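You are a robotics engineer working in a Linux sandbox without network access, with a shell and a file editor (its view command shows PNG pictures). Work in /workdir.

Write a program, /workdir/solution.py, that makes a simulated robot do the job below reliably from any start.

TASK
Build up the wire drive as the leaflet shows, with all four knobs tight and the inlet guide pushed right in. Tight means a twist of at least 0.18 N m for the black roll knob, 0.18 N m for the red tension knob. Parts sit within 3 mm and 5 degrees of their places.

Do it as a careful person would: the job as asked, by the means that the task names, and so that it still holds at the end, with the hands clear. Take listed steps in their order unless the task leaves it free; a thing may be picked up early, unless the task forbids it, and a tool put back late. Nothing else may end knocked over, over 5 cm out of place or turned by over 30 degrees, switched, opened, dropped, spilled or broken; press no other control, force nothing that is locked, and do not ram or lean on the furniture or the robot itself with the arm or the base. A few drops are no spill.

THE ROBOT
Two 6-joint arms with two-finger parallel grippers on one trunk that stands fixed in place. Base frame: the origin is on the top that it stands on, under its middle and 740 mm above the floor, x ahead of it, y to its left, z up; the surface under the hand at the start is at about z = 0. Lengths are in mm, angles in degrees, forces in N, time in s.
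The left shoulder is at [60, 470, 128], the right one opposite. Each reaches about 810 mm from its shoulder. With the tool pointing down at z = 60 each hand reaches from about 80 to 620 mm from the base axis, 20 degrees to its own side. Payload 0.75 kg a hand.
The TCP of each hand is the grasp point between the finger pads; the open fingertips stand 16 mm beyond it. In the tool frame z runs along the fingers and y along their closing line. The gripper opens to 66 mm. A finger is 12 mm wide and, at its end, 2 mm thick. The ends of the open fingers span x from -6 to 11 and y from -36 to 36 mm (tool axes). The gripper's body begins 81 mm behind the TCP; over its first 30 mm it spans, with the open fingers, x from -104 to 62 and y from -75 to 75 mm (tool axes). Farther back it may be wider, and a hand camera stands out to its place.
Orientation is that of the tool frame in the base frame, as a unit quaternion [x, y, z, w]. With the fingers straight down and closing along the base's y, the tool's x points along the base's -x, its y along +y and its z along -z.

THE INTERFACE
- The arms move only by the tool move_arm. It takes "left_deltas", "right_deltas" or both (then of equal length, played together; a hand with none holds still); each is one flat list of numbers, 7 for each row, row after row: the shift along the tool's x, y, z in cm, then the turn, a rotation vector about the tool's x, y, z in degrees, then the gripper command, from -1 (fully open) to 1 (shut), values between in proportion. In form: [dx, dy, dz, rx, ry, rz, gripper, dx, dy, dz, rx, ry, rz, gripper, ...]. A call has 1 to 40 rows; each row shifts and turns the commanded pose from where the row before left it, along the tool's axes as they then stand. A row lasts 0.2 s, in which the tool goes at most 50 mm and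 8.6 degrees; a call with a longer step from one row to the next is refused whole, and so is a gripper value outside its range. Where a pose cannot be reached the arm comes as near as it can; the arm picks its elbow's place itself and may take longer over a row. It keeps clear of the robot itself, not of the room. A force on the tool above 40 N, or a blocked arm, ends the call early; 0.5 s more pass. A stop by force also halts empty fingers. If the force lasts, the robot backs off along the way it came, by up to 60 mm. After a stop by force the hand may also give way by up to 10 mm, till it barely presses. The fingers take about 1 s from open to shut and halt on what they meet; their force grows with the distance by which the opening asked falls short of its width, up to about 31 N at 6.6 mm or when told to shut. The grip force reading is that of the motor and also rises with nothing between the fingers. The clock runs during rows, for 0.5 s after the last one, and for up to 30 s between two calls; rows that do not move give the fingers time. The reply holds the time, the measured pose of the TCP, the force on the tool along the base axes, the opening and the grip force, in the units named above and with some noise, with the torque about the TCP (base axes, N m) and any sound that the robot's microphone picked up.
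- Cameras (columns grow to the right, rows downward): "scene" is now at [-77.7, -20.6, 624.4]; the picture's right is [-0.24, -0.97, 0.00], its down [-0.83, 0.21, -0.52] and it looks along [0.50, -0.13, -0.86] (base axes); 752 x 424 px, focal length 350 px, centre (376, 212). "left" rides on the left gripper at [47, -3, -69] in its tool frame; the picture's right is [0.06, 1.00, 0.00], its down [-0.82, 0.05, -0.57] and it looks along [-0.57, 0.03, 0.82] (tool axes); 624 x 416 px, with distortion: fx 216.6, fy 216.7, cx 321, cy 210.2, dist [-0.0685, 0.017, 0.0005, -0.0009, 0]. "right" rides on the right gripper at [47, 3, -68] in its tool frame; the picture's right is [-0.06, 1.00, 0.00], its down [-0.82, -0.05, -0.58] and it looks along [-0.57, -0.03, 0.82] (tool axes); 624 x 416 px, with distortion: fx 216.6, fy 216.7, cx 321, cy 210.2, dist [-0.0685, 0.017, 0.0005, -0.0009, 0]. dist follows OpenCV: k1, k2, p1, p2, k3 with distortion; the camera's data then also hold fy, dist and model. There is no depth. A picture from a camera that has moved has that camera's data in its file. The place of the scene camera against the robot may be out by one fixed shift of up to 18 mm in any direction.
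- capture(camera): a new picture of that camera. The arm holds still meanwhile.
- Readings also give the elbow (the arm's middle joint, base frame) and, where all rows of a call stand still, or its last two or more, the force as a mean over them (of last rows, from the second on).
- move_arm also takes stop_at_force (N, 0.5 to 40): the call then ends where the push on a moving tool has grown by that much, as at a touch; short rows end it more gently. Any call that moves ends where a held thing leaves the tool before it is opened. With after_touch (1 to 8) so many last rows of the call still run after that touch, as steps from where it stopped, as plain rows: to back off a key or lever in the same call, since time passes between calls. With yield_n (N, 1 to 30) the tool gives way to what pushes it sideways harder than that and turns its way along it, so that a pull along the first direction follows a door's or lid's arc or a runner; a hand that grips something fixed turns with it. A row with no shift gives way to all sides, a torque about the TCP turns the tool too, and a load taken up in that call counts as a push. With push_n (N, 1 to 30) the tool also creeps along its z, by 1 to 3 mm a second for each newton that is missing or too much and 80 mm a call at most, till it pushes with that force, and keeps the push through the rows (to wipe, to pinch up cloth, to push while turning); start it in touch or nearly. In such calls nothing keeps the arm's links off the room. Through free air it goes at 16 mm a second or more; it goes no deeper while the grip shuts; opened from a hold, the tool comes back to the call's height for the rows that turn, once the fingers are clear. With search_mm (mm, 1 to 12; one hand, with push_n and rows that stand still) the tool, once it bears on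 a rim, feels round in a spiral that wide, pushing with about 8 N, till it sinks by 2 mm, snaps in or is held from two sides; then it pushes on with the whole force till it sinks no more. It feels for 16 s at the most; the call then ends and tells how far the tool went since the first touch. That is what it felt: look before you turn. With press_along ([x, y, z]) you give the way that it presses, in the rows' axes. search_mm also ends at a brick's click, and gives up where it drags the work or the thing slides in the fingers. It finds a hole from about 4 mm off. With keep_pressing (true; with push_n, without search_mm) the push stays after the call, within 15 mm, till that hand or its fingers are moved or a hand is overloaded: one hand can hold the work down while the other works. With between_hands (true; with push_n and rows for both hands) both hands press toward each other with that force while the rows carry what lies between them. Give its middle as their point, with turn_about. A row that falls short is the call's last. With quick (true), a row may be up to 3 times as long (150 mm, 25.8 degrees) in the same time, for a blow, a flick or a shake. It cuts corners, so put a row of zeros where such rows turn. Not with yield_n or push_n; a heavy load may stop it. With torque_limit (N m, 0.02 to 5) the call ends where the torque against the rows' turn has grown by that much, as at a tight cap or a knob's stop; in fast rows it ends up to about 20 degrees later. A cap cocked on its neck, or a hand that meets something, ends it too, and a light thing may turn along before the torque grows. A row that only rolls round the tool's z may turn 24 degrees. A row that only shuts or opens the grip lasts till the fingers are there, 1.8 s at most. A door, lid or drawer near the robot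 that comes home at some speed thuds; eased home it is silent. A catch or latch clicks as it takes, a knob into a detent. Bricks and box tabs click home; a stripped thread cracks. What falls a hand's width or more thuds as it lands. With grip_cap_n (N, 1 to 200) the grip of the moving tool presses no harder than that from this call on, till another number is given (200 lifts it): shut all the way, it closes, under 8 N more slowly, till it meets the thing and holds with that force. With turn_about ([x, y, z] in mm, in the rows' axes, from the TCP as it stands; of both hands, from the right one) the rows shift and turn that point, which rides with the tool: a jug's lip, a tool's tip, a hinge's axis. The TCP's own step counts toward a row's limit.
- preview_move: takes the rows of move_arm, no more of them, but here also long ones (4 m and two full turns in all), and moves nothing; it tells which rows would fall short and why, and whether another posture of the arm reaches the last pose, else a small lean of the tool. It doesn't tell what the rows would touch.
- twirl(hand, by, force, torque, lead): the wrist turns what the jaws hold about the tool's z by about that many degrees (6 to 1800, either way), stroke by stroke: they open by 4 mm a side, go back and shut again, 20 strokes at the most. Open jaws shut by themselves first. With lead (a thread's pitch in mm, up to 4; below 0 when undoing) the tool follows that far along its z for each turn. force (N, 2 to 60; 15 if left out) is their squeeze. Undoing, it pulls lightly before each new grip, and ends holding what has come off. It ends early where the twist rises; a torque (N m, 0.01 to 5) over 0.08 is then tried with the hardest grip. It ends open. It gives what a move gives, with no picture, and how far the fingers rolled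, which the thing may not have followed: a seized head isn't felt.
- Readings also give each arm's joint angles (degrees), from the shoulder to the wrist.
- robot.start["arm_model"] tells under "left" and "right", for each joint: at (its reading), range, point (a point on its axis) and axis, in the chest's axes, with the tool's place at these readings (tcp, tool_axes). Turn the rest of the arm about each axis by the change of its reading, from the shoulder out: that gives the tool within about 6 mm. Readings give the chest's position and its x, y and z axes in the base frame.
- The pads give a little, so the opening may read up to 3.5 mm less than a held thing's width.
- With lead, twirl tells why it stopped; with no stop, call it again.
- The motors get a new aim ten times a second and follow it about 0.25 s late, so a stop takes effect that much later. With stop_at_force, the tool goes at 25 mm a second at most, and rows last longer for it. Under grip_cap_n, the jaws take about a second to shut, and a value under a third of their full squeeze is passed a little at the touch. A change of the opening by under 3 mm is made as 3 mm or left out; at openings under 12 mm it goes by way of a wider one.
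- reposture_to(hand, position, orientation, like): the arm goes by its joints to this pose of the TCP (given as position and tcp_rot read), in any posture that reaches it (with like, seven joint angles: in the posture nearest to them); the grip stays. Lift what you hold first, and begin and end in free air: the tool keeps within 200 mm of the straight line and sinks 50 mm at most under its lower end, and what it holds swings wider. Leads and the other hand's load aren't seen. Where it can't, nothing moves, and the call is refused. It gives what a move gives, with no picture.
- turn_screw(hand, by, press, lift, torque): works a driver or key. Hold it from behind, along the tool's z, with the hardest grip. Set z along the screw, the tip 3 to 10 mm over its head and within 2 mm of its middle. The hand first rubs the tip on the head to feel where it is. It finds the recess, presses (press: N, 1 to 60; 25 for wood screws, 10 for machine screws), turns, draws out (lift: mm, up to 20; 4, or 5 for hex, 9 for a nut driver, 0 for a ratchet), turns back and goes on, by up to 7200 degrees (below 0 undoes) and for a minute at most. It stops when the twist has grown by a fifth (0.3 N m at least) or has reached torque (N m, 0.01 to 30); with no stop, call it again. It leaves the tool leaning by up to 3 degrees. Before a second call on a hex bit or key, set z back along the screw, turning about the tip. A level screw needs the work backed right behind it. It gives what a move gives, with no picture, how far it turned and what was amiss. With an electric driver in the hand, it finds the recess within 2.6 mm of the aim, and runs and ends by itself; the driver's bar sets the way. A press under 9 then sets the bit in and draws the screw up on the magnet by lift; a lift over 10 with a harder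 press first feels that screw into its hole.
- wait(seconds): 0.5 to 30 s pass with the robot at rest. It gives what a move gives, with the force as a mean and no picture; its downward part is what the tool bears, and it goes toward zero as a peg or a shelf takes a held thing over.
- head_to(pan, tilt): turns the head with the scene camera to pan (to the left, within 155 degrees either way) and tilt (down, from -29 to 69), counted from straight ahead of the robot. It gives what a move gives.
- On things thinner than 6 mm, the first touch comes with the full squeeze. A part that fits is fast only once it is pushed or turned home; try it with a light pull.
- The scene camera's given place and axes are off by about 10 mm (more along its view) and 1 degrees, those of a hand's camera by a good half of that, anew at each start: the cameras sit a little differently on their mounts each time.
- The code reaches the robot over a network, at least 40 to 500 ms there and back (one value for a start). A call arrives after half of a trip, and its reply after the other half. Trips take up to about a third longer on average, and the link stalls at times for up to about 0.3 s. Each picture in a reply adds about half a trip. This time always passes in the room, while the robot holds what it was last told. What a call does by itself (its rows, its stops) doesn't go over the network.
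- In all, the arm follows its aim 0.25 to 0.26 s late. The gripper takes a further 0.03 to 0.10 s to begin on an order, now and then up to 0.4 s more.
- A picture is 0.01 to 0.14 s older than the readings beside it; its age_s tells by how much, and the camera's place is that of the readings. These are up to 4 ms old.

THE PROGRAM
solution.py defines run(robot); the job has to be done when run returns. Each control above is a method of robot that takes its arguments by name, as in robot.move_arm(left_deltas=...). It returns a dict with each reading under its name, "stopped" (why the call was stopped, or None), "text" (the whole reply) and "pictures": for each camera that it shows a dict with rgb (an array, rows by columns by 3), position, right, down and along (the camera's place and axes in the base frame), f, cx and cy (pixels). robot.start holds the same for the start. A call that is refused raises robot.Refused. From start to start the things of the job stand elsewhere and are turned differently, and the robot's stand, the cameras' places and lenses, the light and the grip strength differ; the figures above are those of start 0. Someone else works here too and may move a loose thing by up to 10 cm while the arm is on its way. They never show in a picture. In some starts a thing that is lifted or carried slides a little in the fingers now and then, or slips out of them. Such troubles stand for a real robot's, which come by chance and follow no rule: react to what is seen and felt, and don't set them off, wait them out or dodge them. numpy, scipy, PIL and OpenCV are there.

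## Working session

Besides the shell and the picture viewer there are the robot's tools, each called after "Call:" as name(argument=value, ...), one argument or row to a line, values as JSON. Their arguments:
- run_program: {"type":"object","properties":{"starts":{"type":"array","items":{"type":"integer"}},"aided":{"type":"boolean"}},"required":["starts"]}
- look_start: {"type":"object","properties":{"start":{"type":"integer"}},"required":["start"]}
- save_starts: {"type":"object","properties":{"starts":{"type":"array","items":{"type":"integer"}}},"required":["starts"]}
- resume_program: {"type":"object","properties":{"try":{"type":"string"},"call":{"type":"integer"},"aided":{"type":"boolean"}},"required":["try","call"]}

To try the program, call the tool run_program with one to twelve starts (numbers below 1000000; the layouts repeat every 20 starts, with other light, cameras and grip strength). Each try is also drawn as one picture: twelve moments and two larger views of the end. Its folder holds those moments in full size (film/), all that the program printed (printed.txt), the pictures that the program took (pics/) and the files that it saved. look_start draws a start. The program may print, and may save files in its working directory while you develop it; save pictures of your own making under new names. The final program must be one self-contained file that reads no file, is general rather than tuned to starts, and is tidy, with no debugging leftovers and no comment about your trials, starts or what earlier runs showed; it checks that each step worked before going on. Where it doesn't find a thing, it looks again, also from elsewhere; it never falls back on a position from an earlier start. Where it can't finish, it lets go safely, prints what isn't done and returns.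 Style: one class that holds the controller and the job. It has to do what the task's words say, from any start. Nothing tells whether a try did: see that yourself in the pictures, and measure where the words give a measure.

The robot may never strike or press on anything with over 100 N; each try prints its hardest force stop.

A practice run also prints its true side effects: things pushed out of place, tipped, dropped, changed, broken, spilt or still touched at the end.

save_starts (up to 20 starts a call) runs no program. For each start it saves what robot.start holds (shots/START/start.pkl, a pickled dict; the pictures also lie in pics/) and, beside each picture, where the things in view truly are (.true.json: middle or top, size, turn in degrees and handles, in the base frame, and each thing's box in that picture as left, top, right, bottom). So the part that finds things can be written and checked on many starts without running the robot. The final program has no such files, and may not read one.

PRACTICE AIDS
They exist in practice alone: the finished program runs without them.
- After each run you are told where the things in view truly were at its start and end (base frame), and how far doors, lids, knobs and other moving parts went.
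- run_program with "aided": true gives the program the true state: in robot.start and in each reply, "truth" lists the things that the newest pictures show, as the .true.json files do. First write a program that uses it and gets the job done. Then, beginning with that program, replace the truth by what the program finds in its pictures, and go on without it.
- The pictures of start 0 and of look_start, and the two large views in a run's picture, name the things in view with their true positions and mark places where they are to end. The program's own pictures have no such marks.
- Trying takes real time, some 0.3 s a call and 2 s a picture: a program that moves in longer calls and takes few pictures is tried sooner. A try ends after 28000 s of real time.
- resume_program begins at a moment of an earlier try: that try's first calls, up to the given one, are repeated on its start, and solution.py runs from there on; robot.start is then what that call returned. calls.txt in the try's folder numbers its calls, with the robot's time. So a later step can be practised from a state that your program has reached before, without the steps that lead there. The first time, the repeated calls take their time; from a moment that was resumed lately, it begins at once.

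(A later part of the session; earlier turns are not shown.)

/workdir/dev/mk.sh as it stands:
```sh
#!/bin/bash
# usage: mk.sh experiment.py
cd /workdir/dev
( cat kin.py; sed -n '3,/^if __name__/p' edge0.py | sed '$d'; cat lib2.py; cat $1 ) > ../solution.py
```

```bash
cd /workdir/src; ls -la; wc -l *.py; cat mk.sh; cat dev.py; cat e6.py
```

```text
total 248
drwxr-xr-x  2 agent agent  4096 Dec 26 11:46 .
drwxr-xr-x 10 agent agent  4096 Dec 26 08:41 ..
-rw-r--r--  1 agent agent 11300 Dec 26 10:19 a_geo.py
-rw-r--r--  1 agent agent  8338 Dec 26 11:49 b_models.py
-rw-r--r--  1 agent agent 13318 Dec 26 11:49 c_vision.py
-rw-r--r--  1 agent agent  1736 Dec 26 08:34 col.py
-rw-r--r--  1 agent agent 80570 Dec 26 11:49 core.py
-rw-r--r--  1 agent agent 18116 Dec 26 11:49 d_ctrl.py
-rw-r--r--  1 agent agent  4029 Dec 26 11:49 dev.py
-rw-r--r--  1 agent agent  8004 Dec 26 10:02 du.py
-rw-r--r--  1 agent agent  1338 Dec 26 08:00 e2.py
-rw-r--r--  1 agent agent  2031 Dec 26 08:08 e3.py
-rw-r--r--  1 agent agent  2524 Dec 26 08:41 e4.py
-rw-r--r--  1 agent agent   860 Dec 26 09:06 e5.py
-rw-r--r--  1 agent agent    29 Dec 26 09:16 e6.py
-rw-r--r--  1 agent agent 29498 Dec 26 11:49 e_job.py
-rw-r--r--  1 agent agent  1641 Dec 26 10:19 lay.py
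-rwxr-xr-x  1 agent agent   173 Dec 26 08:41 mk.sh
-rw-r--r--  1 agent agent  3328 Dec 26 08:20 pm.py
-rwxr-xr-x  1 agent agent   135 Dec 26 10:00 pr.sh
-rw-r--r--  1 agent agent   477 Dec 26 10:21 res.py
-rw-r--r--  1 agent agent   199 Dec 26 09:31 sh.py
-rw-r--r--  1 agent agent   875 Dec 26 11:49 t.py
-rw-r--r--  1 agent agent  1407 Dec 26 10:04 t2.py
   260 a_geo.py
   142 b_models.py
   259 c_vision.py
    28 col.py
  1547 core.py
   338 d_ctrl.py
    62 dev.py
   106 du.py
    22 e2.py
    26 e3.py
    34 e4.py
    12 e5.py
     1 e6.py
   548 e_job.py
    27 lay.py
    28 pm.py
     5 res.py
     3 sh.py
    12 t.py
    21 t2.py
  3481 total
#!/bin/bash
cd /workdir/src
cat a_geo.py b_models.py c_vision.py d_ctrl.py e_job.py > core.py
( cat core.py dev.py $1 ) > ../solution.py
python -m py_compile ../solution.py


import pickle, time, base64, zlib
np.set_printoptions(precision=2, suppress=True, linewidth=200, legacy='1.25')
class Spy:
    def __init__(s, r, log): s.r, s.log, s.start, s.Refused, s.truth, s.n, s.last = r, log, r.start, r.Refused, None, 0, 0
    def __getattr__(s, name):
        def call(**kw):
            s.n += 1; s.made = getattr(s, 'made', 0) if 'made' in s.__dict__ else 0; s.made += 1
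            if s.made > 1250: raise KeyError('budget')
            rep = getattr(s.r, name)(**kw)
            if name == 'preview_move':
                s.log.append(dict(kind=name, args=kw, n=s.n, text=rep if isinstance(rep, str) else rep.get('text')))
                return rep
            if rep.get('truth'): s.truth = rep['truth']
            if name != 'capture':
                s.last = s.n
                s.log.append(dict(kind=name, args=kw, n=s.n, r={k: v for k, v in rep.items() if k != 'pictures'}))
                odd = [k + ': ' + str(v) for k, v in rep.items() if 'joints allow' not in k and not k.startswith(('left_', 'right_', 'chest', 'head', 'time_s', 'text', 'pictures', 'truth', 'stops so far')) and v is not None]
                odd = [o.replace('; the commanded pose is now the measured one', '').replace('stopped: stopped in ', '').replace('it sank and bears again, or is held from two sides', 'SANK').replace(' tool went since the first touch', '') for o in odd if not o.startswith('stopped in row')]
                if odd: print('    [c%d t=%.0f]' % (s.n, rep['time_s']), *odd)
            return rep
        return call
SKIP = ('robot', 'now', 'log')
class Dev(WireDriveBuilder):
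    tag = None
    def __init__(s, robot):
        s.log = []; super().__init__(Spy(robot, s.log))
    def look(s, camera):
        v = super().look(camera)
        s.npic = getattr(s, 'npic', -1) + 1
        e = {k: x for k, x in v.items() if k not in ('edges', 'free', 'like', 'clear', 'rgb')}
        e['png'] = cv2.imencode('.webp', v['rgb'], [cv2.IMWRITE_WEBP_QUALITY, 97])[1].tobytes()
        s.log.append(dict(kind='pic', h=camera, tag=s.tag, no=s.npic, view=e, state=s.state.copy(), truth=s.robot.truth, wood=s.wood[camera], held=pickle.loads(pickle.dumps(s.held)),
                          r={k: x for k, x in s.now.items() if k not in ('pictures', 'text', 'arm_model')}, tool=s.tool(camera) if camera in SIDE else None, mount=s.mount(camera) if camera in SIDE else None))
        s.lastpic = len(s.log) - 1
        return v
    def see_fingers(s, hand):
        r = super().see_fingers(hand); r < 0.8 and print('fingers', hand, '%.2f' % r, s.arm_errors(hand)[6:]); return r
    def see_drive(s, hand, view, screens=()):
        before = s.drive(); cam = s.camera(hand); pose, share = super().see_drive(hand, view, screens)
        d = untwist(inv(inv(cam) @ before) @ inv(view['pose']) @ pose)
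        if share < 0.6 or abs(d[:3]).max() > 2: print('   #%d drive' % s.npic, hand, '%.2f' % share, 'innov', d, 'W', s.state[:4])
        s.log[s.lastpic].update(drive=pose, cam=view['pose']); return pose, share
    def note(s, *w): print('  #%d' % getattr(s, 'npic', -1), *w)
    def snap(s, label):
        s.log.append(dict(kind='snap', label=label, call=s.robot.last, r={k: x for k, x in s.now.items() if k not in ('pictures', 'text', 'arm_model')}, data=zlib.compress(pickle.dumps({k: v for k, v in s.__dict__.items() if k not in SKIP}))))
    def restore(s, text, call):
        s.__dict__.update(pickle.loads(zlib.decompress(base64.b64decode(text)))); s.robot.n = s.robot.last = call; s.steps = STEPS[12 - len(s.steps):]
    def install(s, step):
        s.snap(12 - len(s.steps)); return super().install(step)
    def save(s):
        pickle.dump(s.log, open('log.pkl', 'wb')); print('END' + ' ' * 3000)
    def things(s, name):
        t = s.robot.truth; t = t['things'] if isinstance(t, dict) else t
        return [x for x in t if name in x['name']]
def run(robot):
    b = Dev(robot)
    try: experiment(b)
    except Exception:
        import traceback; print(traceback.format_exc())
    b.save()
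def experiment(b): b.build()
```

```bash
cd /workdir/src; cat a_geo.py b_models.py
```

```text
"""Builds up the wire drive in the order of its leaflet.

Lengths are in mm and angles in degrees. A pose is a 4 x 4 matrix.
"""
import cv2
import numpy as np
from scipy.spatial.transform import Rotation

# ---------------------------------------------------------------- poses


def twist(d):
    """The pose of a shift (first three numbers) and a rotation vector (last three)."""
    pose = np.eye(4)
    pose[:3, :3] = cv2.Rodrigues(np.radians(np.asarray(d[3:], float)))[0]
    pose[:3, 3] = d[:3]
    return pose


def untwist(pose):
    return np.r_[pose[:3, 3], Rotation.from_matrix(pose[:3, :3]).as_rotvec(degrees=True)]


def shift(x=0.0, y=0.0, z=0.0):
    pose = np.eye(4)
    pose[:3, 3] = x, y, z
    return pose


def turn(axis, angle):
    i, j = {'x': (1, 2), 'y': (2, 0), 'z': (0, 1)}[axis]
    pose = np.eye(4)
    pose[i, i] = pose[j, j] = np.cos(np.radians(angle))
    pose[j, i] = np.sin(np.radians(angle))
    pose[i, j] = -pose[j, i]
    return pose


def inv(pose):
    return np.linalg.inv(pose)


def apply(pose, points):
    return np.asarray(points, float) @ pose[:3, :3].T + pose[:3, 3]


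def unit(v):
    return v / (np.linalg.norm(v, axis=-1, keepdims=True) + 1e-12)


def wrap(angle, period=360):
    return (angle + period / 2) % period - period / 2


def yaw_of(pose):
    return np.degrees(np.arctan2(pose[1, 0] - pose[0, 1], pose[0, 0] + pose[1, 1]))


def tilt_of(pose):
    return np.degrees(np.arccos(np.clip(pose[2, 2], -1, 1)))


def spread(*deviations):
    return np.diag(np.square(np.array(deviations, float)))


def spread_at(covariance, pose):
    """The same doubt, told in a frame that has that pose in the first."""
    slopes = np.transpose([untwist(inv(pose) @ twist(d) @ pose) / 0.01 for d in np.eye(6) * 0.01])
    return slopes @ covariance @ slopes.T


def levelled(pose):
    return shift(*pose[:3, 3]) @ turn('z', yaw_of(pose))


def apart(a, b):
    return np.linalg.norm(a[:3, 3] - b[:3, 3])


# ---------------------------------------------------------------- the arms

SIDE = {'left': -1, 'right': 1}
UPPER_ARM, FOREARM, HAND_LENGTH, ELBOW_BEND = 305.9, 300.0, 199.7, 11.31
JOINT_LOW = np.array([-175, -104, 2, -175, -105, -175.0])
JOINT_HIGH = np.array([79, 70, 152, 175, 126, 175.0])  # Beyond these the arm meets its own base.
DOWN = turn('y', 180)
OTHER = {'left': 'right', 'right': 'left'}
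CAMERA_MOUNT = {'left': twist([47.3, -2.9, -67.8, -28.075, -26.413, 83.595]),
                'right': twist([46.95, 2.5, -68.2, -26.872, -28.505, 90.184])}


def shoulder(hand):
    return np.array([60, -470 * SIDE[hand], 128.0])


def forward(hand, q):
    """The tool's pose at the joint angles q."""
    s = SIDE[hand]
    return (shift(*shoulder(hand)) @ turn('z', s * q[0]) @ turn('y', q[1] + ELBOW_BEND)
            @ shift(z=UPPER_ARM) @ turn('y', q[2] - 90 - ELBOW_BEND) @ shift(FOREARM)
            @ turn('x', s * q[3]) @ turn('y', q[4]) @ turn('x', s * q[5])
            @ shift(HAND_LENGTH) @ turn('y', 90))


def joints(hand, pose):
    """The joint angles, elbow up, for a pose of the tool; None if it is too far away."""
    s = SIDE[hand]
    wrist = pose[:3, 3] - pose[:3, 2] * HAND_LENGTH - shoulder(hand)
    d = np.linalg.norm(wrist)
    if not 60 < d < UPPER_ARM + FOREARM - 0.2:
        return None
    waist = np.degrees(np.arctan2(wrist[1], wrist[0]))
    lift = np.degrees(np.arccos((UPPER_ARM ** 2 + d * d - FOREARM ** 2) / (2 * UPPER_ARM * d)))
    inner = np.degrees(np.arccos((UPPER_ARM ** 2 + FOREARM ** 2 - d * d) / (2 * UPPER_ARM * FOREARM)))
    q1 = 90 - np.degrees(np.arcsin(wrist[2] / d)) - lift - ELBOW_BEND
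    q2 = 180 - inner + ELBOW_BEND
    m = (turn('z', waist) @ turn('y', q1 + q2 - 90)).T @ pose @ turn('y', -90)
    q3, q4, q5 = np.degrees([np.arctan2(m[1, 0], -m[2, 0]), np.arccos(np.clip(m[0, 0], -1, 1)),
                             np.arctan2(m[0, 1], m[0, 2])])
    return np.array([s * waist, q1, q2, s * q3, q4, s * q5])


def motor_aim(hand, q, lag):
    """The commanded pose at which the joints rest at q; lag (-1 to 1) is their place within friction."""
    reach = np.hypot(*(forward(hand, q)[:2, 3] - shoulder(hand)[:2]))
    friction = np.array([0.1, 0.15 + 0.0013 * reach, 0.38, 0.2, 0.25, 0.18])
    sag = np.array([0, friction[1] + 0.2, 0.45, 0, 0, 0])
    return forward(hand, q - sag - lag * friction)


# ---------------------------------------------------------------- shapes
#
# A shape is a list of convex solids. Each solid carries marks: points on its edges, by which it is
# found in a picture. A mark is a row of: point (3), direction (3), the normals of the two faces
# that meet there (3 + 3), the edge's rounding, and its weight as an outline and as a crease.


def marks_along(a, b, n1, n2, rounding=0.0, weights=(1, 0.5), step=2.5, trim=1.5):
    a, b = np.array(a, float), np.array(b, float)
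    length = np.linalg.norm(b - a) - 2 * trim
    count = max(1, int(length / step))
    points = a + np.outer(trim + length * (np.arange(count) + 0.5) / count, unit(b - a))
    return np.c_[points, np.tile(np.r_[unit(b - a), n1, n2, rounding, weights], (count, 1))]


def marks_around(radius, z, face, side, rounding=0.0, weights=(1, 0.5), centre=(0, 0)):
    """Marks on a circle where a face (+1 up, -1 down) meets a wall (side 1) or just ends (side 0)."""
    count = max(12, int(radius * 3.5))
    angle = np.arange(count) * 2 * np.pi / count
    out = np.c_[np.cos(angle), np.sin(angle), 0 * angle]
    up = np.tile([0, 0, face], (count, 1))
    points = out * (radius - rounding) + [*centre, z - face * rounding]
    return np.c_[points, np.cross([0, 0, 1], out), up, out if side else up,
                 np.tile([rounding, *weights], (count, 1))]


def prism(outline, z0, z1, colour, at=np.eye(4), rounding=0.0, weights=(1, 0.5), holes=(), step=2.5):
    """An upright prism on an anticlockwise outline, with holes (x, y, radius) in its top."""
    outline = np.array(outline, float)
    along = unit(np.roll(outline, -1, 0) - outline)
    normals = np.c_[along[:, 1], -along[:, 0], 0 * along[:, 0]]
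    before = np.roll(normals, 1, 0)
    corners = np.c_[outline, 0 * along[:, 0]]
    core = corners - rounding * (normals + before) / (1 + (normals * before).sum(1))[:, None]
    low, high = core + [0, 0, z0 + rounding], core + [0, 0, z1 - rounding]
    marks = [marks_around(r, z1, 1, 0, weights=(0, 1), centre=(x, y)) for x, y, r in holes]
    for i, normal in enumerate(normals):
        j = (i + 1) % len(normals)
        marks += [marks_along(low[i], high[i], before[i], normal, rounding, weights, step),
                  marks_along(high[i], high[j], [0, 0, 1], normal, rounding, weights, step),
                  marks_along(low[i], low[j], [0, 0, -1], normal, rounding, weights, step)]
    rim = np.linspace(corners, np.roll(corners, -1, 0), 4, endpoint=False).reshape(-1, 3)
    return dict(at=at, colour=colour, marks=np.vstack(marks), z=(z0, z1), corners=corners, rim=rim, holes=holes,
                normals=normals, offsets=(normals * corners).sum(1), slack=0.3 + 0.35 * rounding,
                size=np.hypot(np.hypot(*outline.T).max(), max(-z0, z1)))


def box(x, y, z, colour, **options):
    return prism([(x[0], y[0]), (x[1], y[0]), (x[1], y[1]), (x[0], y[1])], *z, colour, **options)


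def rod(radius, z0, z1, colour, at=np.eye(4), show='side top foot', rounding=0.0, holes=(), weight=1.0):
    """An upright cylinder; show names the edges that are sharp enough to be looked for."""
    marks = [np.zeros((0, 15))] + [marks_around(r, z1, 1, 0, weights=(0, 1)) for r in holes]
    if 'top' in show:
        marks.append(marks_around(radius, z1, 1, 1, rounding, (weight, weight / 2)))
    if 'foot' in show:
        marks.append(marks_around(radius, z0, -1, 1, rounding, (weight, 0)))
    rim = np.array([turn('z', angle)[:3, 0] * radius for angle in range(0, 360, 30)])
    return dict(at=at, colour=colour, marks=np.vstack(marks), z=(z0, z1), radius=radius, rim=rim,
                holes=[(0, 0, r) for r in holes], side=weight * ('side' in show), slack=0.3 + 0.35 * rounding,
                size=np.hypot(radius, max(-z0, z1)))


def placed(shape, pose):
    return [dict(solid, at=pose @ solid['at']) for solid in shape]


def hull(shape):
    """Points on the upper and lower rims of the shape's solids."""
    return np.vstack([apply(solid['at'], solid['rim'] + [0, 0, z]) for solid in shape for z in solid['z']])


def solid_edges(solid, eye):
    """Points, directions, outward normals (zero on creases) and weights of the edges facing the eye."""
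    eye = apply(inv(solid['at']), eye)
    m = solid['marks']
    a, b = (((eye - m[:, :3]) * m[:, i:i + 3]).sum(1, keepdims=True) for i in (6, 9))
    crease = (a > 0) & (b > 0)
    normals = unit(np.where(crease, m[:, 6:9] + m[:, 9:12], abs(b) * m[:, 6:9] + abs(a) * m[:, 9:12]))
    weights = np.where(crease, m[:, 14:], m[:, 13:14] * ((a > 0) | (b > 0)))
    rows = [np.c_[m[:, :3] + m[:, 12:13] * normals, m[:, 3:6], normals * ~crease, weights]]
    if solid.get('side') and np.hypot(*eye[:2]) > 1.2 * solid['radius']:
        z = np.arange(solid['z'][0] + 1.5, solid['z'][1] - 1, 2)
        for sign in (-1, 1):
            angle = np.arctan2(eye[1], eye[0]) + sign * np.arccos(solid['radius'] / np.hypot(*eye[:2]))
            out = np.array([np.cos(angle), np.sin(angle), 0])
            rows.append(np.c_[out * solid['radius'] + np.outer(z, [0, 0, 1]),
                              np.tile(np.r_[0, 0, 1, out, solid['side']], (len(z), 1))])
    rows = np.vstack(rows)
    rows = rows[rows[:, 9] > 0]
    axes = solid['at'][:3, :3].T
    return np.c_[apply(solid['at'], rows[:, :3]), rows[:, 3:6] @ axes, rows[:, 6:9] @ axes, rows[:, 9]]


def ray_entry(solid, eye, points, grow=0.0):
    """Where the rays from the eye (0) to the points (1) enter the solid; inf where they miss it."""
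    back = inv(solid['at'])
    eye = apply(back, eye)
    rays = apply(back, points) - eye + 1e-9
    ends = (np.array(solid['z']) + [-grow, grow] - eye[2]) / rays[:, 2:]
    enter, leave = ends.min(1), ends.max(1)
    if 'radius' in solid:
        a, b = (rays[:, :2] ** 2).sum(1), rays[:, :2] @ eye[:2]
        root = np.sqrt(np.maximum(b * b - a * (eye[:2] @ eye[:2] - (solid['radius'] + grow) ** 2), 0))
        enter, leave = np.maximum(enter, (-b - root) / a), np.minimum(leave, (-b + root) / a)
    else:
        rate = rays @ solid['normals'].T
        cuts = (solid['offsets'] + grow - solid['normals'] @ eye) / rate
        enter = np.maximum(enter, np.where(rate < 0, cuts, -np.inf).max(1))
        leave = np.minimum(leave, np.where(rate > 0, cuts, np.inf).min(1))
    return np.where((enter < leave) & (leave > 0), enter, np.inf)


def gap_to(shape, points):
    """The distance of each point from the shape, below zero inside it."""
    gaps = np.full(len(points), np.inf)
    for solid in shape:
        p = apply(inv(solid['at']), points)
        if 'radius' in solid:
            across = np.hypot(p[:, 0], p[:, 1]) - solid['radius']
        else:
            across = (p @ solid['normals'].T - solid['offsets']).max(1)
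        along = np.maximum(solid['z'][0] - p[:, 2], p[:, 2] - solid['z'][1])
        outside = np.hypot(np.maximum(across, 0), np.maximum(along, 0))
        gaps = np.minimum(gaps, outside + np.minimum(np.maximum(across, along), 0))
    return gaps


# ---------------------------------------------------------------- the drive and its parts
#
# The drive's frame lies on the table under the two dowels, x toward the motor and y along the wire.
# A part's frame lies in the plane on which it stands, turned as it is to sit on the drive.

ALONG_X, ALONG_Y = turn('y', 90), turn('x', -90)
PLATE = box((-65, 70), (-100, 100), (40, 50), 'grey', rounding=2.7, weights=(1, 0), step=3)
BLOCKS = [box((-13, 13), (-11, 11), (47, 81), 'grey', at=shift(0, y), rounding=0.8, step=3) for y in (87, -87)]
DRIVE = [PLATE, *BLOCKS,
         rod(21, 50, 63, 'grey', shift(-35), show=''),
         rod(3.9, -125, -69, 'brass', shift(z=69) @ ALONG_Y, show='side'),
         box((-60, 65), (-92, 92), (0, 41), 'blue', weights=(0, 0)),
         box((-12, 12), (-114, 114), (0, 7), 'black', weights=(0, 0)),
         rod(23, 60, 131, 'black', shift(0, -20, 24) @ ALONG_X, show='')]
for sign in (1, -1):
    DRIVE += [rod(8.9, 50, 52, 'grey', shift(-20.5, 40 * sign), show='top', weight=0.6),
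              rod(4.9, 52, 74, 'grey', shift(-20.5, 40 * sign), show='side'),
              rod(4, 74, 84, 'grey', shift(-20.5, 40 * sign), show='side'),
              rod(2.4, 50, 60.5, 'grey', shift(0, 9 * sign), show='side foot'),
              rod(3.9, 50, 73.5, 'grey', shift(44, 17 * sign), show='side foot'),
              rod(3.9, 50, 81, 'grey', shift(44, 63 * sign), show='side foot')]
LEAFLET = [box((0, 4), (-215, 215), (0, 330), 'white', at=turn('y', 35))]

LYING = shift(z=8) @ turn('x', 90)
HEXAGON = [(9.15 * np.cos(a), 9.15 * np.sin(a)) for a in np.arange(6) * np.pi / 3]
SHAPES = {
    'centre guide': [box((-7.9, 7.9), (-16.9, 16.9), (0, 33.9), 'white', rounding=0.7, step=2)],
    'gear': [rod(21.1, 0, 10.9, 'steel', weight=0.3), rod(10.85, 10.9, 22, 'steel', holes=[5.1]),
             rod(9.87, 22, 23, 'steel', show='top', holes=[6.1])],
    'feed roll': [rod(19.9, 0, 13.7, 'blue', rounding=0.3, holes=[11.45])],
    'black knob': [rod(14.4, 4.9, 16.9, 'black', weight=0.4), rod(13.7, 16.9, 17.9, 'black', show='top', weight=0.5),
                   rod(12.25, 17.9, 20, 'black', show='top'), rod(9, 0, 4.9, 'black', show='')],
    'pressure arm': [box((-11.9, 11.9), (-33.9, 33.9), (0, 22), 'light', rounding=0.4,
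                         holes=[(0, 23, 4.2), (0, -23, 4.2)]),
                     rod(14.9, 12.5, 25.7, 'black', shift(-27.3), show='side top', rounding=0.5),
                     rod(5, 25.7, 27.5, 'light', shift(-27.3), show='top'),
                     box((-37.6, -11.9), (-11.8, 11.8), (0, 12.5), 'light', weights=(0.4, 0))],
    'red knob': [rod(13, 5.3, 23.85, 'red', weight=0.4), rod(12.55, 23.85, 26.05, 'red', show='top', weight=0.5),
                 rod(11.1, 26.05, 28, 'red', show='top'), rod(9, 0, 5.3, 'red', show='')],
    'inlet guide': [prism(HEXAGON, -18, 0, 'brass', LYING, rounding=0.1, step=1.5),
                    rod(3.8, 0, 23, 'brass', LYING, show='side'), rod(2.1, 23, 28.8, 'brass', LYING, show='top')],
}
PERIOD = dict.fromkeys(SHAPES, 0) | {'centre guide': 180, 'pressure arm': 360, 'inlet guide': 360}
ROLLED_INLET = placed(SHAPES['inlet guide'], LYING @ turn('z', 30) @ inv(LYING))
# The share of a part's edges that a picture shows when nothing is amiss.
CLEARNESS = {'centre guide': 0.9, 'gear': 0.68, 'feed roll': 0.87, 'black knob': 0.62, 'pressure arm': 0.85,
             'red knob': 0.75, 'inlet guide': 0.8}

# The fingers' edges in the tool frame, for the finger on the +y side of a shut gripper.
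FINGER_EDGES = [((5, 0, 16.56), (0, 0, 16.44), (0, -1, 1)),
                ((-3.81, 0.57, 10), (-18.32, 4.62, -30), (-1, -1, 0)),
                ((9.34, 3.84, 12), (14.1, 14.43, -12), (1, 0.3, 0))]
FINGER_OUTLINE = [(8.4, 0, 16.6), (8.4, 1.9, 16.6), (14.1, 14.4, -12), (14.1, 40, -12), (14.1, 90, -12),
                  (-30, 70, -60), (-31, 8.1, -65), (-18.3, 4.6, -30), (-1.5, 0, 16.5)]


# Sections of a finger: z, from x, to x, thickness.
FINGER_SECTIONS = [(-70, -25, 25, 27), (-45, -28, 28, 27), (-25, -16.5, 18, 20), (-12, -12, 14, 14.4),
                   (0, -7.4, 11.7, 9.1), (8, -4.6, 10, 5.6), (16.5, -1.5, 8.4, 2)]
FINGERTIPS = shift(3.4, 0, 16.5)
# Ways in which a part may have slid between the fingers.
SLIDES = [shift(x, 0, z) @ FINGERTIPS @ turn('y', pitch) @ inv(FINGERTIPS)
          for x in (0, -4, 4) for z in (0, -4, 4) for pitch in (0, -7, 7, -14, 14)]


def hand_points(opening):
    """Points on the hand's surface in the tool frame, and the room that each should be given."""
    sections = np.array(FINGER_SECTIONS)
    points = []
    for z in (16.5, 12, 8, 4, 0, -6, -12, -18, -25, -35, -45, -58, -70):
        x0, x1, thick = (np.interp(z, sections[:, 0], column) for column in sections.T[1:])
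        points += [(x, side * (opening / 2 + y), z) for x in np.linspace(x0, x1, 3)
                   for y in (0.1 * (16.5 - z), thick) for side in (1, -1)]
    points += [(x, y, -81) for x in (-35, 0, 35) for y in range(-75, 76, 25)]
    points += [(x, y, z) for x in (-104, -70) for y in (-30, 0, 30) for z in (-81, -125)]
    points += [(x, y, z) for x, z in ((42, -58), (68, -60), (68, -85)) for y in (-15, 15)]
    points = np.array(points, float)
    return points, np.interp(points[:, 2], (-80, 16.5), (8, 0))


def grip_at(x, y, z, heading, pitch, tips=FINGERTIPS):
    """A part's pose in the tool frame, held with the fingertips at that point of it."""
    lifted = shift(x, y, z + 5 * abs(np.sin(np.radians(pitch))))
    return inv(lifted @ turn('z', heading) @ turn('y', pitch) @ DOWN @ inv(tips))


def grips(x, y, z, headings, width, cost=0.0, fits=True, skews=(0,)):
    return [dict(pose=grip_at(x, y, z, heading, pitch), width=width, cost=cost + (pitch / 20) ** 2,
                 fits=fits and -30 < pitch < 20, skews=skews)
            for heading in headings for pitch in (0, -12, -24, -33, -41, 15, 28, 40)]


def knob_grips(z, width):
    """A knob is screwed on only when it is held on the axis of the wrist."""
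    on_axis = dict(pose=grip_at(0, 0, z, 0, 0, shift(z=16.5)), width=width, cost=0, fits=True, skews=(0,))
    return [on_axis] + grips(0, 0, z - 1, [0], width, fits=False)


def clear_of_hand(kind, grip):
    return gap_to(placed(SHAPES[kind], grip['pose']), hand_points(grip['width'] + 13)[0]).min() > 1.5


# The ways to hold each part: its pose in the tool frame, its width there, a cost, whether it can be fitted so,
# and the angles by which the hand may come askew, because the fingers turn a flat-sided part as they shut.
SKEWS = (0, -15, 15)
GRIPS = {'centre guide': grips(0, 0, 17, [90], 15.8, skews=SKEWS) + grips(0, 0, 17, [0], 33.8, 0.5, skews=SKEWS),
         'gear': grips(0, 0, 12.5, [0], 21.6),
         'feed roll': grips(0, 0, 2.5, [0], 39.8),
         'black knob': knob_grips(8, 28.8),
         'pressure arm': (grips(0, 28, 5, [90, 270], 23.8, skews=SKEWS) + grips(0, -28, 5, [90, 270], 23.8, skews=SKEWS)
                          + grips(-27.3, 0, 14, [0, 180], 29.8, 2, fits=False)),
         'red knob': knob_grips(9, 26),
         'inlet guide': (grips(0, 11.5, 2.5, [90, 270], 18.3, skews=SKEWS)
                         + grips(0, -5.4, 2.5, [0, 180], 46.8, 3, fits=False))}
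GRIPS = {kind: [grip for grip in ways if clear_of_hand(kind, grip)] for kind, ways in GRIPS.items()}

# The leaflet's steps: the part, its seat on the drive, the way out of the seat, and how far out the part comes free.
UP, LEFT = np.array([0, 0, 1.0]), np.array([0, 1.0, 0])
LIFT = 35 * UP
STEPS = [dict(kind=kind, seat=seat, out=out, depth=depth) for kind, seat, out, depth in [
    ('centre guide', shift(z=50), UP, 10.5),
    *[('gear', shift(-20.5, y, 52), UP, 32) for y in (40, -40)],
    *[('feed roll', shift(-20.5, y, 63), UP, 12) for y in (40, -40)],
    *[('black knob', shift(-20.5, y, 75), UP, 9) for y in (40, -40)],
    *[('pressure arm', shift(44, y, 50), UP, 31) for y in (40, -40)],
    *[('red knob', shift(44, y, 72), UP, 9) for y in (63, -63)],
    ('inlet guide', shift(0, 98, 61), LEFT, 29)]]


def shape_of(part):
    return placed(SHAPES[part['kind']], part['pose'])


def middle_of(part):
    return hull(shape_of(part)).mean(0, keepdims=True)


def overlap(a, b):
    """Whether two sightings of parts claim the same piece of the table."""
    return min(gap_to(shape_of(a), middle_of(b))[0], gap_to(shape_of(b), middle_of(a))[0]) < 4
```

```bash
cd /workdir/src; cat c_vision.py
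```

```text
# ---------------------------------------------------------------- pictures


def project(view, points):
    """Pixels of points given in the camera's frame."""
    depth = np.maximum(points[..., 2], 1)
    x, y = np.clip(points[..., 0] / depth, -2.2, 2.2), np.clip(points[..., 1] / depth, -2.2, 2.2)
    k1, k2, p1, p2, _ = view.get('dist', np.zeros(5))
    r = x * x + y * y
    bulge = 1 + k1 * r + k2 * r * r
    u = x * bulge + 2 * p1 * x * y + p2 * (r + 2 * x * x)
    v = y * bulge + p1 * (r + 2 * y * y) + 2 * p2 * x * y
    return np.stack([view['f'] * u + view['cx'], view.get('fy', view['f']) * v + view['cy']], -1)


def lookup(image, pixels, outside=0):
    """The image's values at the nearest pixels."""
    u, v = np.round(pixels[..., 0]).astype(int), np.round(pixels[..., 1]).astype(int)
    inside = (u >= 3) & (u < image.shape[1] - 3) & (v >= 3) & (v < image.shape[0] - 3)
    values = image[v * inside, u * inside]
    values[~inside] = outside
    return values


def finger_mask(view, mount, width):
    """True where the fingers may fill the picture of their hand's camera."""
    mask = np.zeros(view['rgb'].shape[:2], np.uint8)
    corners = np.array(FINGER_OUTLINE) + [0, width / 2, 0]
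    outline = np.linspace(corners, np.roll(corners, -1, 0), 6, axis=1).reshape(-1, 3)
    for sign in (1, -1):
        pixels = project(view, apply(inv(mount), outline * [1, sign, 1]))
        cv2.fillPoly(mask, [np.round(pixels).astype(np.int32)], 1)
    return cv2.dilate(mask, cv2.getStructuringElement(cv2.MORPH_ELLIPSE, (7, 7))) > 0


def finger_edges(width):
    rows = [marks_along(a, b, out, out, step=1.5, trim=0) for a, b, out in FINGER_EDGES]
    rows = np.vstack(rows)[:, :10]
    rows[:, 1] += width / 2
    rows[:, 9] = 1
    return np.vstack([rows, rows * [1, -1, 1, 1, -1, 1, 1, -1, 1, 1]])


def edge_channels(rgb):
    image = cv2.GaussianBlur(rgb.astype(np.float32), (0, 0), 0.6)
    r, g, b = image.transpose(2, 0, 1)
    return np.dstack([image.mean(2), 1.5 * (r - b), 1.5 * (g - (r + b) / 2)])


def visible_edges(view, shape, pose, screens=()):
    """The shape's edges that the view can show; pose takes the shape to the camera's frame."""
    eye = inv(pose)[:3, 3]
    rows = np.vstack([solid_edges(solid, eye) for solid in shape])
    points = apply(pose, rows[:, :3])
    rows = rows[(points[:, 2] > 20) & lookup(view['free'], project(view, points))]
    for solid in shape:
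        rows = rows[ray_entry(solid, eye, rows[:, :3], -solid['slack']) >= 1]
    for solid in screens:
        rows = rows[ray_entry(solid, eye, rows[:, :3], 1.5) >= 1]
    return rows


def find_edges(image, pixels, normals, reach, falling):
    """Offsets along the normals to the best edge within reach, and its strength (0 for none)."""
    steps = np.arange(-reach - 1.5, reach + 1.6, 0.5)
    profile = 0
    for aside in (-1, 0, 1):
        start = pixels + aside * normals[:, ::-1] * [-1, 1]
        grid = (start[:, None] + normals[:, None] * steps[:, None]).astype(np.float32)
        samples = cv2.remap(image, grid, None, cv2.INTER_CUBIC, borderMode=cv2.BORDER_REPLICATE)
        profile = profile + samples.reshape(len(pixels), len(steps), -1) / 3
    slope = (profile[:, :-3] - profile[:, 3:]) / 1.5
    slope = np.maximum(slope[..., 0], 0) if falling else np.linalg.norm(slope, axis=2)
    places = steps[2:-3] + 0.25
    left, middle, right = slope[:, :-2], slope[:, 1:-1], slope[:, 2:]
    peak = (middle > left) & (middle >= right) & (middle > 4)
    score = peak * middle ** 0.7 * np.exp(-0.5 * (places / (0.6 * reach)) ** 2)
    best = np.arange(len(pixels)), score.argmax(1)
    fine = 0.25 * (left - right)[best] / np.minimum((left - 2 * middle + right)[best], -1e-6)
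    return (places[best[1]] + fine) * peak[best], middle[best] * peak[best]


def fit_edges(view, edges_at, prior, covariance, coarse=(), fine=(4, 2.5, 2, 2), likeness=None, start=None):
    """Moves a shape from its prior pose (camera frame) till its edges lie on those of the picture.

    The coarse passes look for the outline only, where the likeness image falls. Returns the pose, its
    covariance and the share of the edges that the picture bears out.
    """
    pose = prior if start is None else start
    stiffness = np.linalg.inv(covariance)
    information, share = stiffness, 0.0
    for number, reach in enumerate((*coarse, *fine)):
        rough = number < len(coarse)
        rows = edges_at(pose)
        if rough:
            rows = rows[rows[:, 6:9].any(1)]
        if len(rows) < 8:
            return prior, covariance, 0.0
        points = rows[:, :3]
        pixels = project(view, apply(pose, points))
        along = unit(project(view, apply(pose, points + 0.1 * rows[:, 3:6])) - pixels)
        normals = along[:, ::-1] * [-1, 1]
        outward = project(view, apply(pose, points + 0.1 * rows[:, 6:9])) - pixels
        normals[(normals * outward).sum(1) < 0] *= -1
        offsets, strength = find_edges(likeness if rough else view['edges'], pixels, normals, reach, rough)
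        found = pixels + normals * offsets[:, None]
        for step in range(5):
            errors = [((project(view, apply(pose @ twist(d), points)) - found) * normals).sum(1)
                      for d in np.eye(7, 6, -1) * 0.01]
            error, slopes = errors[0], (np.array(errors[1:]) - errors[0]).T / 0.01
            scale = max(0.6, 0.5 * reach / (step + 1))
            weights = rows[:, 9] * np.minimum(strength / 12, 1) / (1.5 * scale * (1 + (error / scale) ** 2)) ** 2
            information = slopes.T @ (slopes * weights[:, None]) + stiffness
            pull = slopes.T @ (weights * error) + stiffness @ untwist(inv(prior) @ pose)
            pose = pose @ twist(-np.linalg.solve(information, pull))
        share = np.average((strength > 0) & (abs(error) < 0.8), weights=rows[:, 9])
    return pose, np.linalg.inv(information), share


# Warmth, greenness and lightness of each material against the table's wood: the means, then the spreads.
# Walls look warmer and darker than tops, because the table lights them.
MATERIALS = {'wood': (0, 0, -0.1, 0.1, 0.035, 0.5), 'white': (-0.47, -0.04, 0.52, 0.14, 0.06, 0.2),
             'light': (-0.5, -0.03, 0.12, 0.14, 0.06, 0.3), 'steel': (-0.48, -0.04, -0.12, 0.15, 0.06, 0.42),
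             'black': (-0.42, -0.04, -1.05, 0.17, 0.06, 0.28), 'blue': (-1.4, -0.1, -0.45, 0.29, 0.08, 0.45),
             'red': (0.78, -0.55, -0.5, 0.3, 0.13, 0.4), 'brass': (0.2, 0.14, -0.3, 0.17, 0.055, 0.45)}
MATERIALS.update({name + ' wall': np.add(values, (0.16, 0.02, -0.3, 0.02, 0, 0.04))
                  for name, values in MATERIALS.items() if name != 'wood'})


def tones(rgb):
    r, g, b = np.log(cv2.GaussianBlur(rgb.astype(np.float32), (0, 0), 0.7) + 6).transpose(2, 0, 1)
    return np.dstack([r - b, g - (r + b) / 2, (r + g + b) / 3])


def level_grid(step, height=0):
    """Points of a level plane over the table, in rows along y."""
    return np.mgrid[0:760:step, -480:480:step, height:height + 1].transpose(1, 2, 3, 0)[:, :, 0]


def seen_at(view, image, points):
    return lookup(image, project(view, apply(inv(view['pose']), points)))


def wood_tone(view):
    """The colour of the table in this picture."""
    points = level_grid(6)[15:80, 25:-25]
    seen = seen_at(view, tones(view['rgb']), points)[seen_at(view, view['free'], points)]
    return np.median(seen[abs(seen[:, 0] - np.percentile(seen[:, 0], 75)) < 0.15], axis=0)


def likenesses(rgb, wood):
    """For each material, an image (0 to 1) of how much more each pixel is like it than like the wood."""
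    tone = (tones(rgb) - wood).astype(np.float32)
    odds = {name: np.exp(-0.5 * np.square((tone - np.float32(m[:3])) / np.float32(m[3:])).sum(2))
            for name, m in MATERIALS.items()}
    return {name: odd / (odd + (name != 'wood') * odds['wood'] + 0.05) for name, odd in odds.items()}


def find_patch(view, material, height, inner, outer):
    """The pose of a level rectangle of that material with wood round it, and how well it matches."""
    grid = level_grid(2, height)
    votes = seen_at(view, (view['like'][material] - view['like']['wood']) * view['free'], grid)
    votes = cv2.copyMakeBorder(votes, *[120] * 4, cv2.BORDER_CONSTANT)
    best = np.eye(4), 0.0
    for yaw in range(-30, 31, 2):
        pattern = np.zeros((241, 241), np.float32)
        for (x0, x1, y), value in ((outer, -1), (inner, 1)):
            corners = apply(turn('z', yaw), [(x0, -y, 0), (x1, -y, 0), (x1, y, 0), (x0, y, 0)])
            cv2.fillPoly(pattern, [np.round(120 + corners[:, 1::-1] / 2).astype(np.int32)], value)
        _, score, _, (j, i) = cv2.minMaxLoc(cv2.matchTemplate(votes, pattern, cv2.TM_CCORR) / abs(pattern).sum())
        if score > best[1]:
            best = shift(*grid[i, j, :2]) @ turn('z', yaw), score
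    return best


def find_drive(view):
    return find_patch(view, 'steel', 50, (-65, 70, 100), (-85, 90, 120))


def find_leaflet(view):
    return find_patch(view, 'white wall', 0, (0, 30, 215), (-25, 20, 235))


def covered(view, shape):
    """True where the shape lies in the picture, with a little to spare."""
    rows, columns = view['free'].shape
    pixels = np.mgrid[1.5:columns:4, 1.5:rows:4].T
    matrix = np.array([[view['f'], 0, view['cx']], [0, view.get('fy', view['f']), view['cy']], [0, 0, 1]])
    rays = cv2.undistortPoints(pixels.reshape(-1, 1, 2), matrix, np.array(view.get('dist', np.zeros(5)), float))
    points = apply(view['pose'], np.c_[rays[:, 0], np.ones(len(rays))] * 1000)
    hit = np.any([ray_entry(solid, view['pose'][:3, 3], points, 3) < 1 for solid in shape], axis=0)
    return cv2.resize(np.float32(hit).reshape(pixels.shape[:2]), (columns, rows)) > 0.3


def template(shape, eye):
    """Points on the shape as the eye sees it, by material; those listed as wood lie just round it."""
    corners = hull(shape)
    centre = (corners.min(0) + corners.max(0)) / 2
    size = np.linalg.norm(corners - centre, axis=1).max() + 8
    aims = centre + np.mgrid[-1:1:30j, -1:1:30j].reshape(2, -1).T @ np.linalg.svd([centre - eye])[2][1:] * size
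    depths = np.array([[ray_entry(solid, eye, aims, grow) for solid in shape] for grow in (0, 1.5, 6)])
    inner, near, outer = depths.min(1)
    points = eye + (aims - eye) * np.minimum(np.where(np.isinf(inner), outer, inner), 9)[:, None]
    groups = [('wood', np.isfinite(outer) & np.isinf(near))]
    for solid, depth in zip(shape, depths[0]):
        hit = np.isfinite(depth) & (depth == inner)
        for x, y, radius in solid['holes']:
            hit &= np.hypot(*(apply(inv(solid['at']), points)[:, :2] - (x, y)).T) > radius + 1
        top = points[:, 2] > hull([solid])[:, 2].max() - 1.5
        groups += [(solid['colour'], hit & top), (solid['colour'] + ' wall', hit & ~top)]
    return [(material, points[chosen]) for material, chosen in groups if chosen.any()]


def match(view, shape, moves):
    """How well (0 to 1) the colours bear out the shape after each of those shifts."""
    back = inv(view['pose'])
    found, seen, counts = np.zeros((3, 2, len(moves)))
    for material, points in template(shape, view['pose'][:3, 3]):
        pixels = project(view, apply(back, points + moves[:, None]))
        clear, ring = lookup(view['clear'], pixels), int(material == 'wood')
        found[ring] += (lookup(view['like'][material], pixels) * clear).sum(1)
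        seen[ring] += clear.sum(1)
        counts[ring] += len(points)
    return np.prod((found + 0.6 * (counts - seen)) / np.maximum(counts, 1), axis=0) * (seen[0] > 0.45 * counts[0])


def best_match(view, kind, pose, reach, turns):
    """The pose near the given one, shifted along the table and turned, that best matches the colours."""
    score = 0.0
    for size, angles in ((reach, turns), (3, (0, -7, 7)), (1.5, (0, -3, 3))):
        moves = np.mgrid[-1:1:7j, -1:1:7j, 0:1].reshape(3, -1).T * size
        centre = shift(*hull(placed(SHAPES[kind], pose)).mean(0))
        poses = [centre @ turn('z', angle) @ inv(centre) @ pose for angle in angles[:len(turns)]]
        scores = np.array([match(view, placed(SHAPES[kind], p), moves) for p in poses])
        i, j = np.unravel_index(scores.argmax(), scores.shape)
        pose, score = shift(*moves[j]) @ poses[i], scores[i, j]
        if score < 0.3:
            break
    return pose, score


def find_parts(view, kinds):
    """The kind, pose and score of each part of those kinds that stands on the table in this picture."""
    found, eye = [], view['pose'][:3, 3]
    for kind in kinds:
        corners = hull(SHAPES[kind])
        centre = corners.mean(0)
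        grid = level_grid(3, centre[2])
        like = sum(view['like'][colour] for colour in {solid['colour'] for solid in SHAPES[kind]})
        like = seen_at(view, np.minimum(like, 1) * view['clear'], grid)
        size = np.sqrt(np.prod(np.ptp(corners, axis=0)[:2])) / 3
        blobs = cv2.GaussianBlur(like, (0, 0), 0.3 * size) - cv2.GaussianBlur(like, (0, 0), 0.9 * size)
        peaks = (blobs == cv2.dilate(blobs, np.ones((9, 9)))) & (blobs > 0.18)
        for x, y, _ in grid[peaks & (np.linalg.norm(grid - eye, axis=2) < 2.5 * eye[2])]:
            turns = range(0, PERIOD[kind], 20) or [0]
            found.append((kind, *best_match(view, kind, shift(x - centre[0], y - centre[1]), 12, turns)))
    return [part for part in found if part[2] > 0.4]
```

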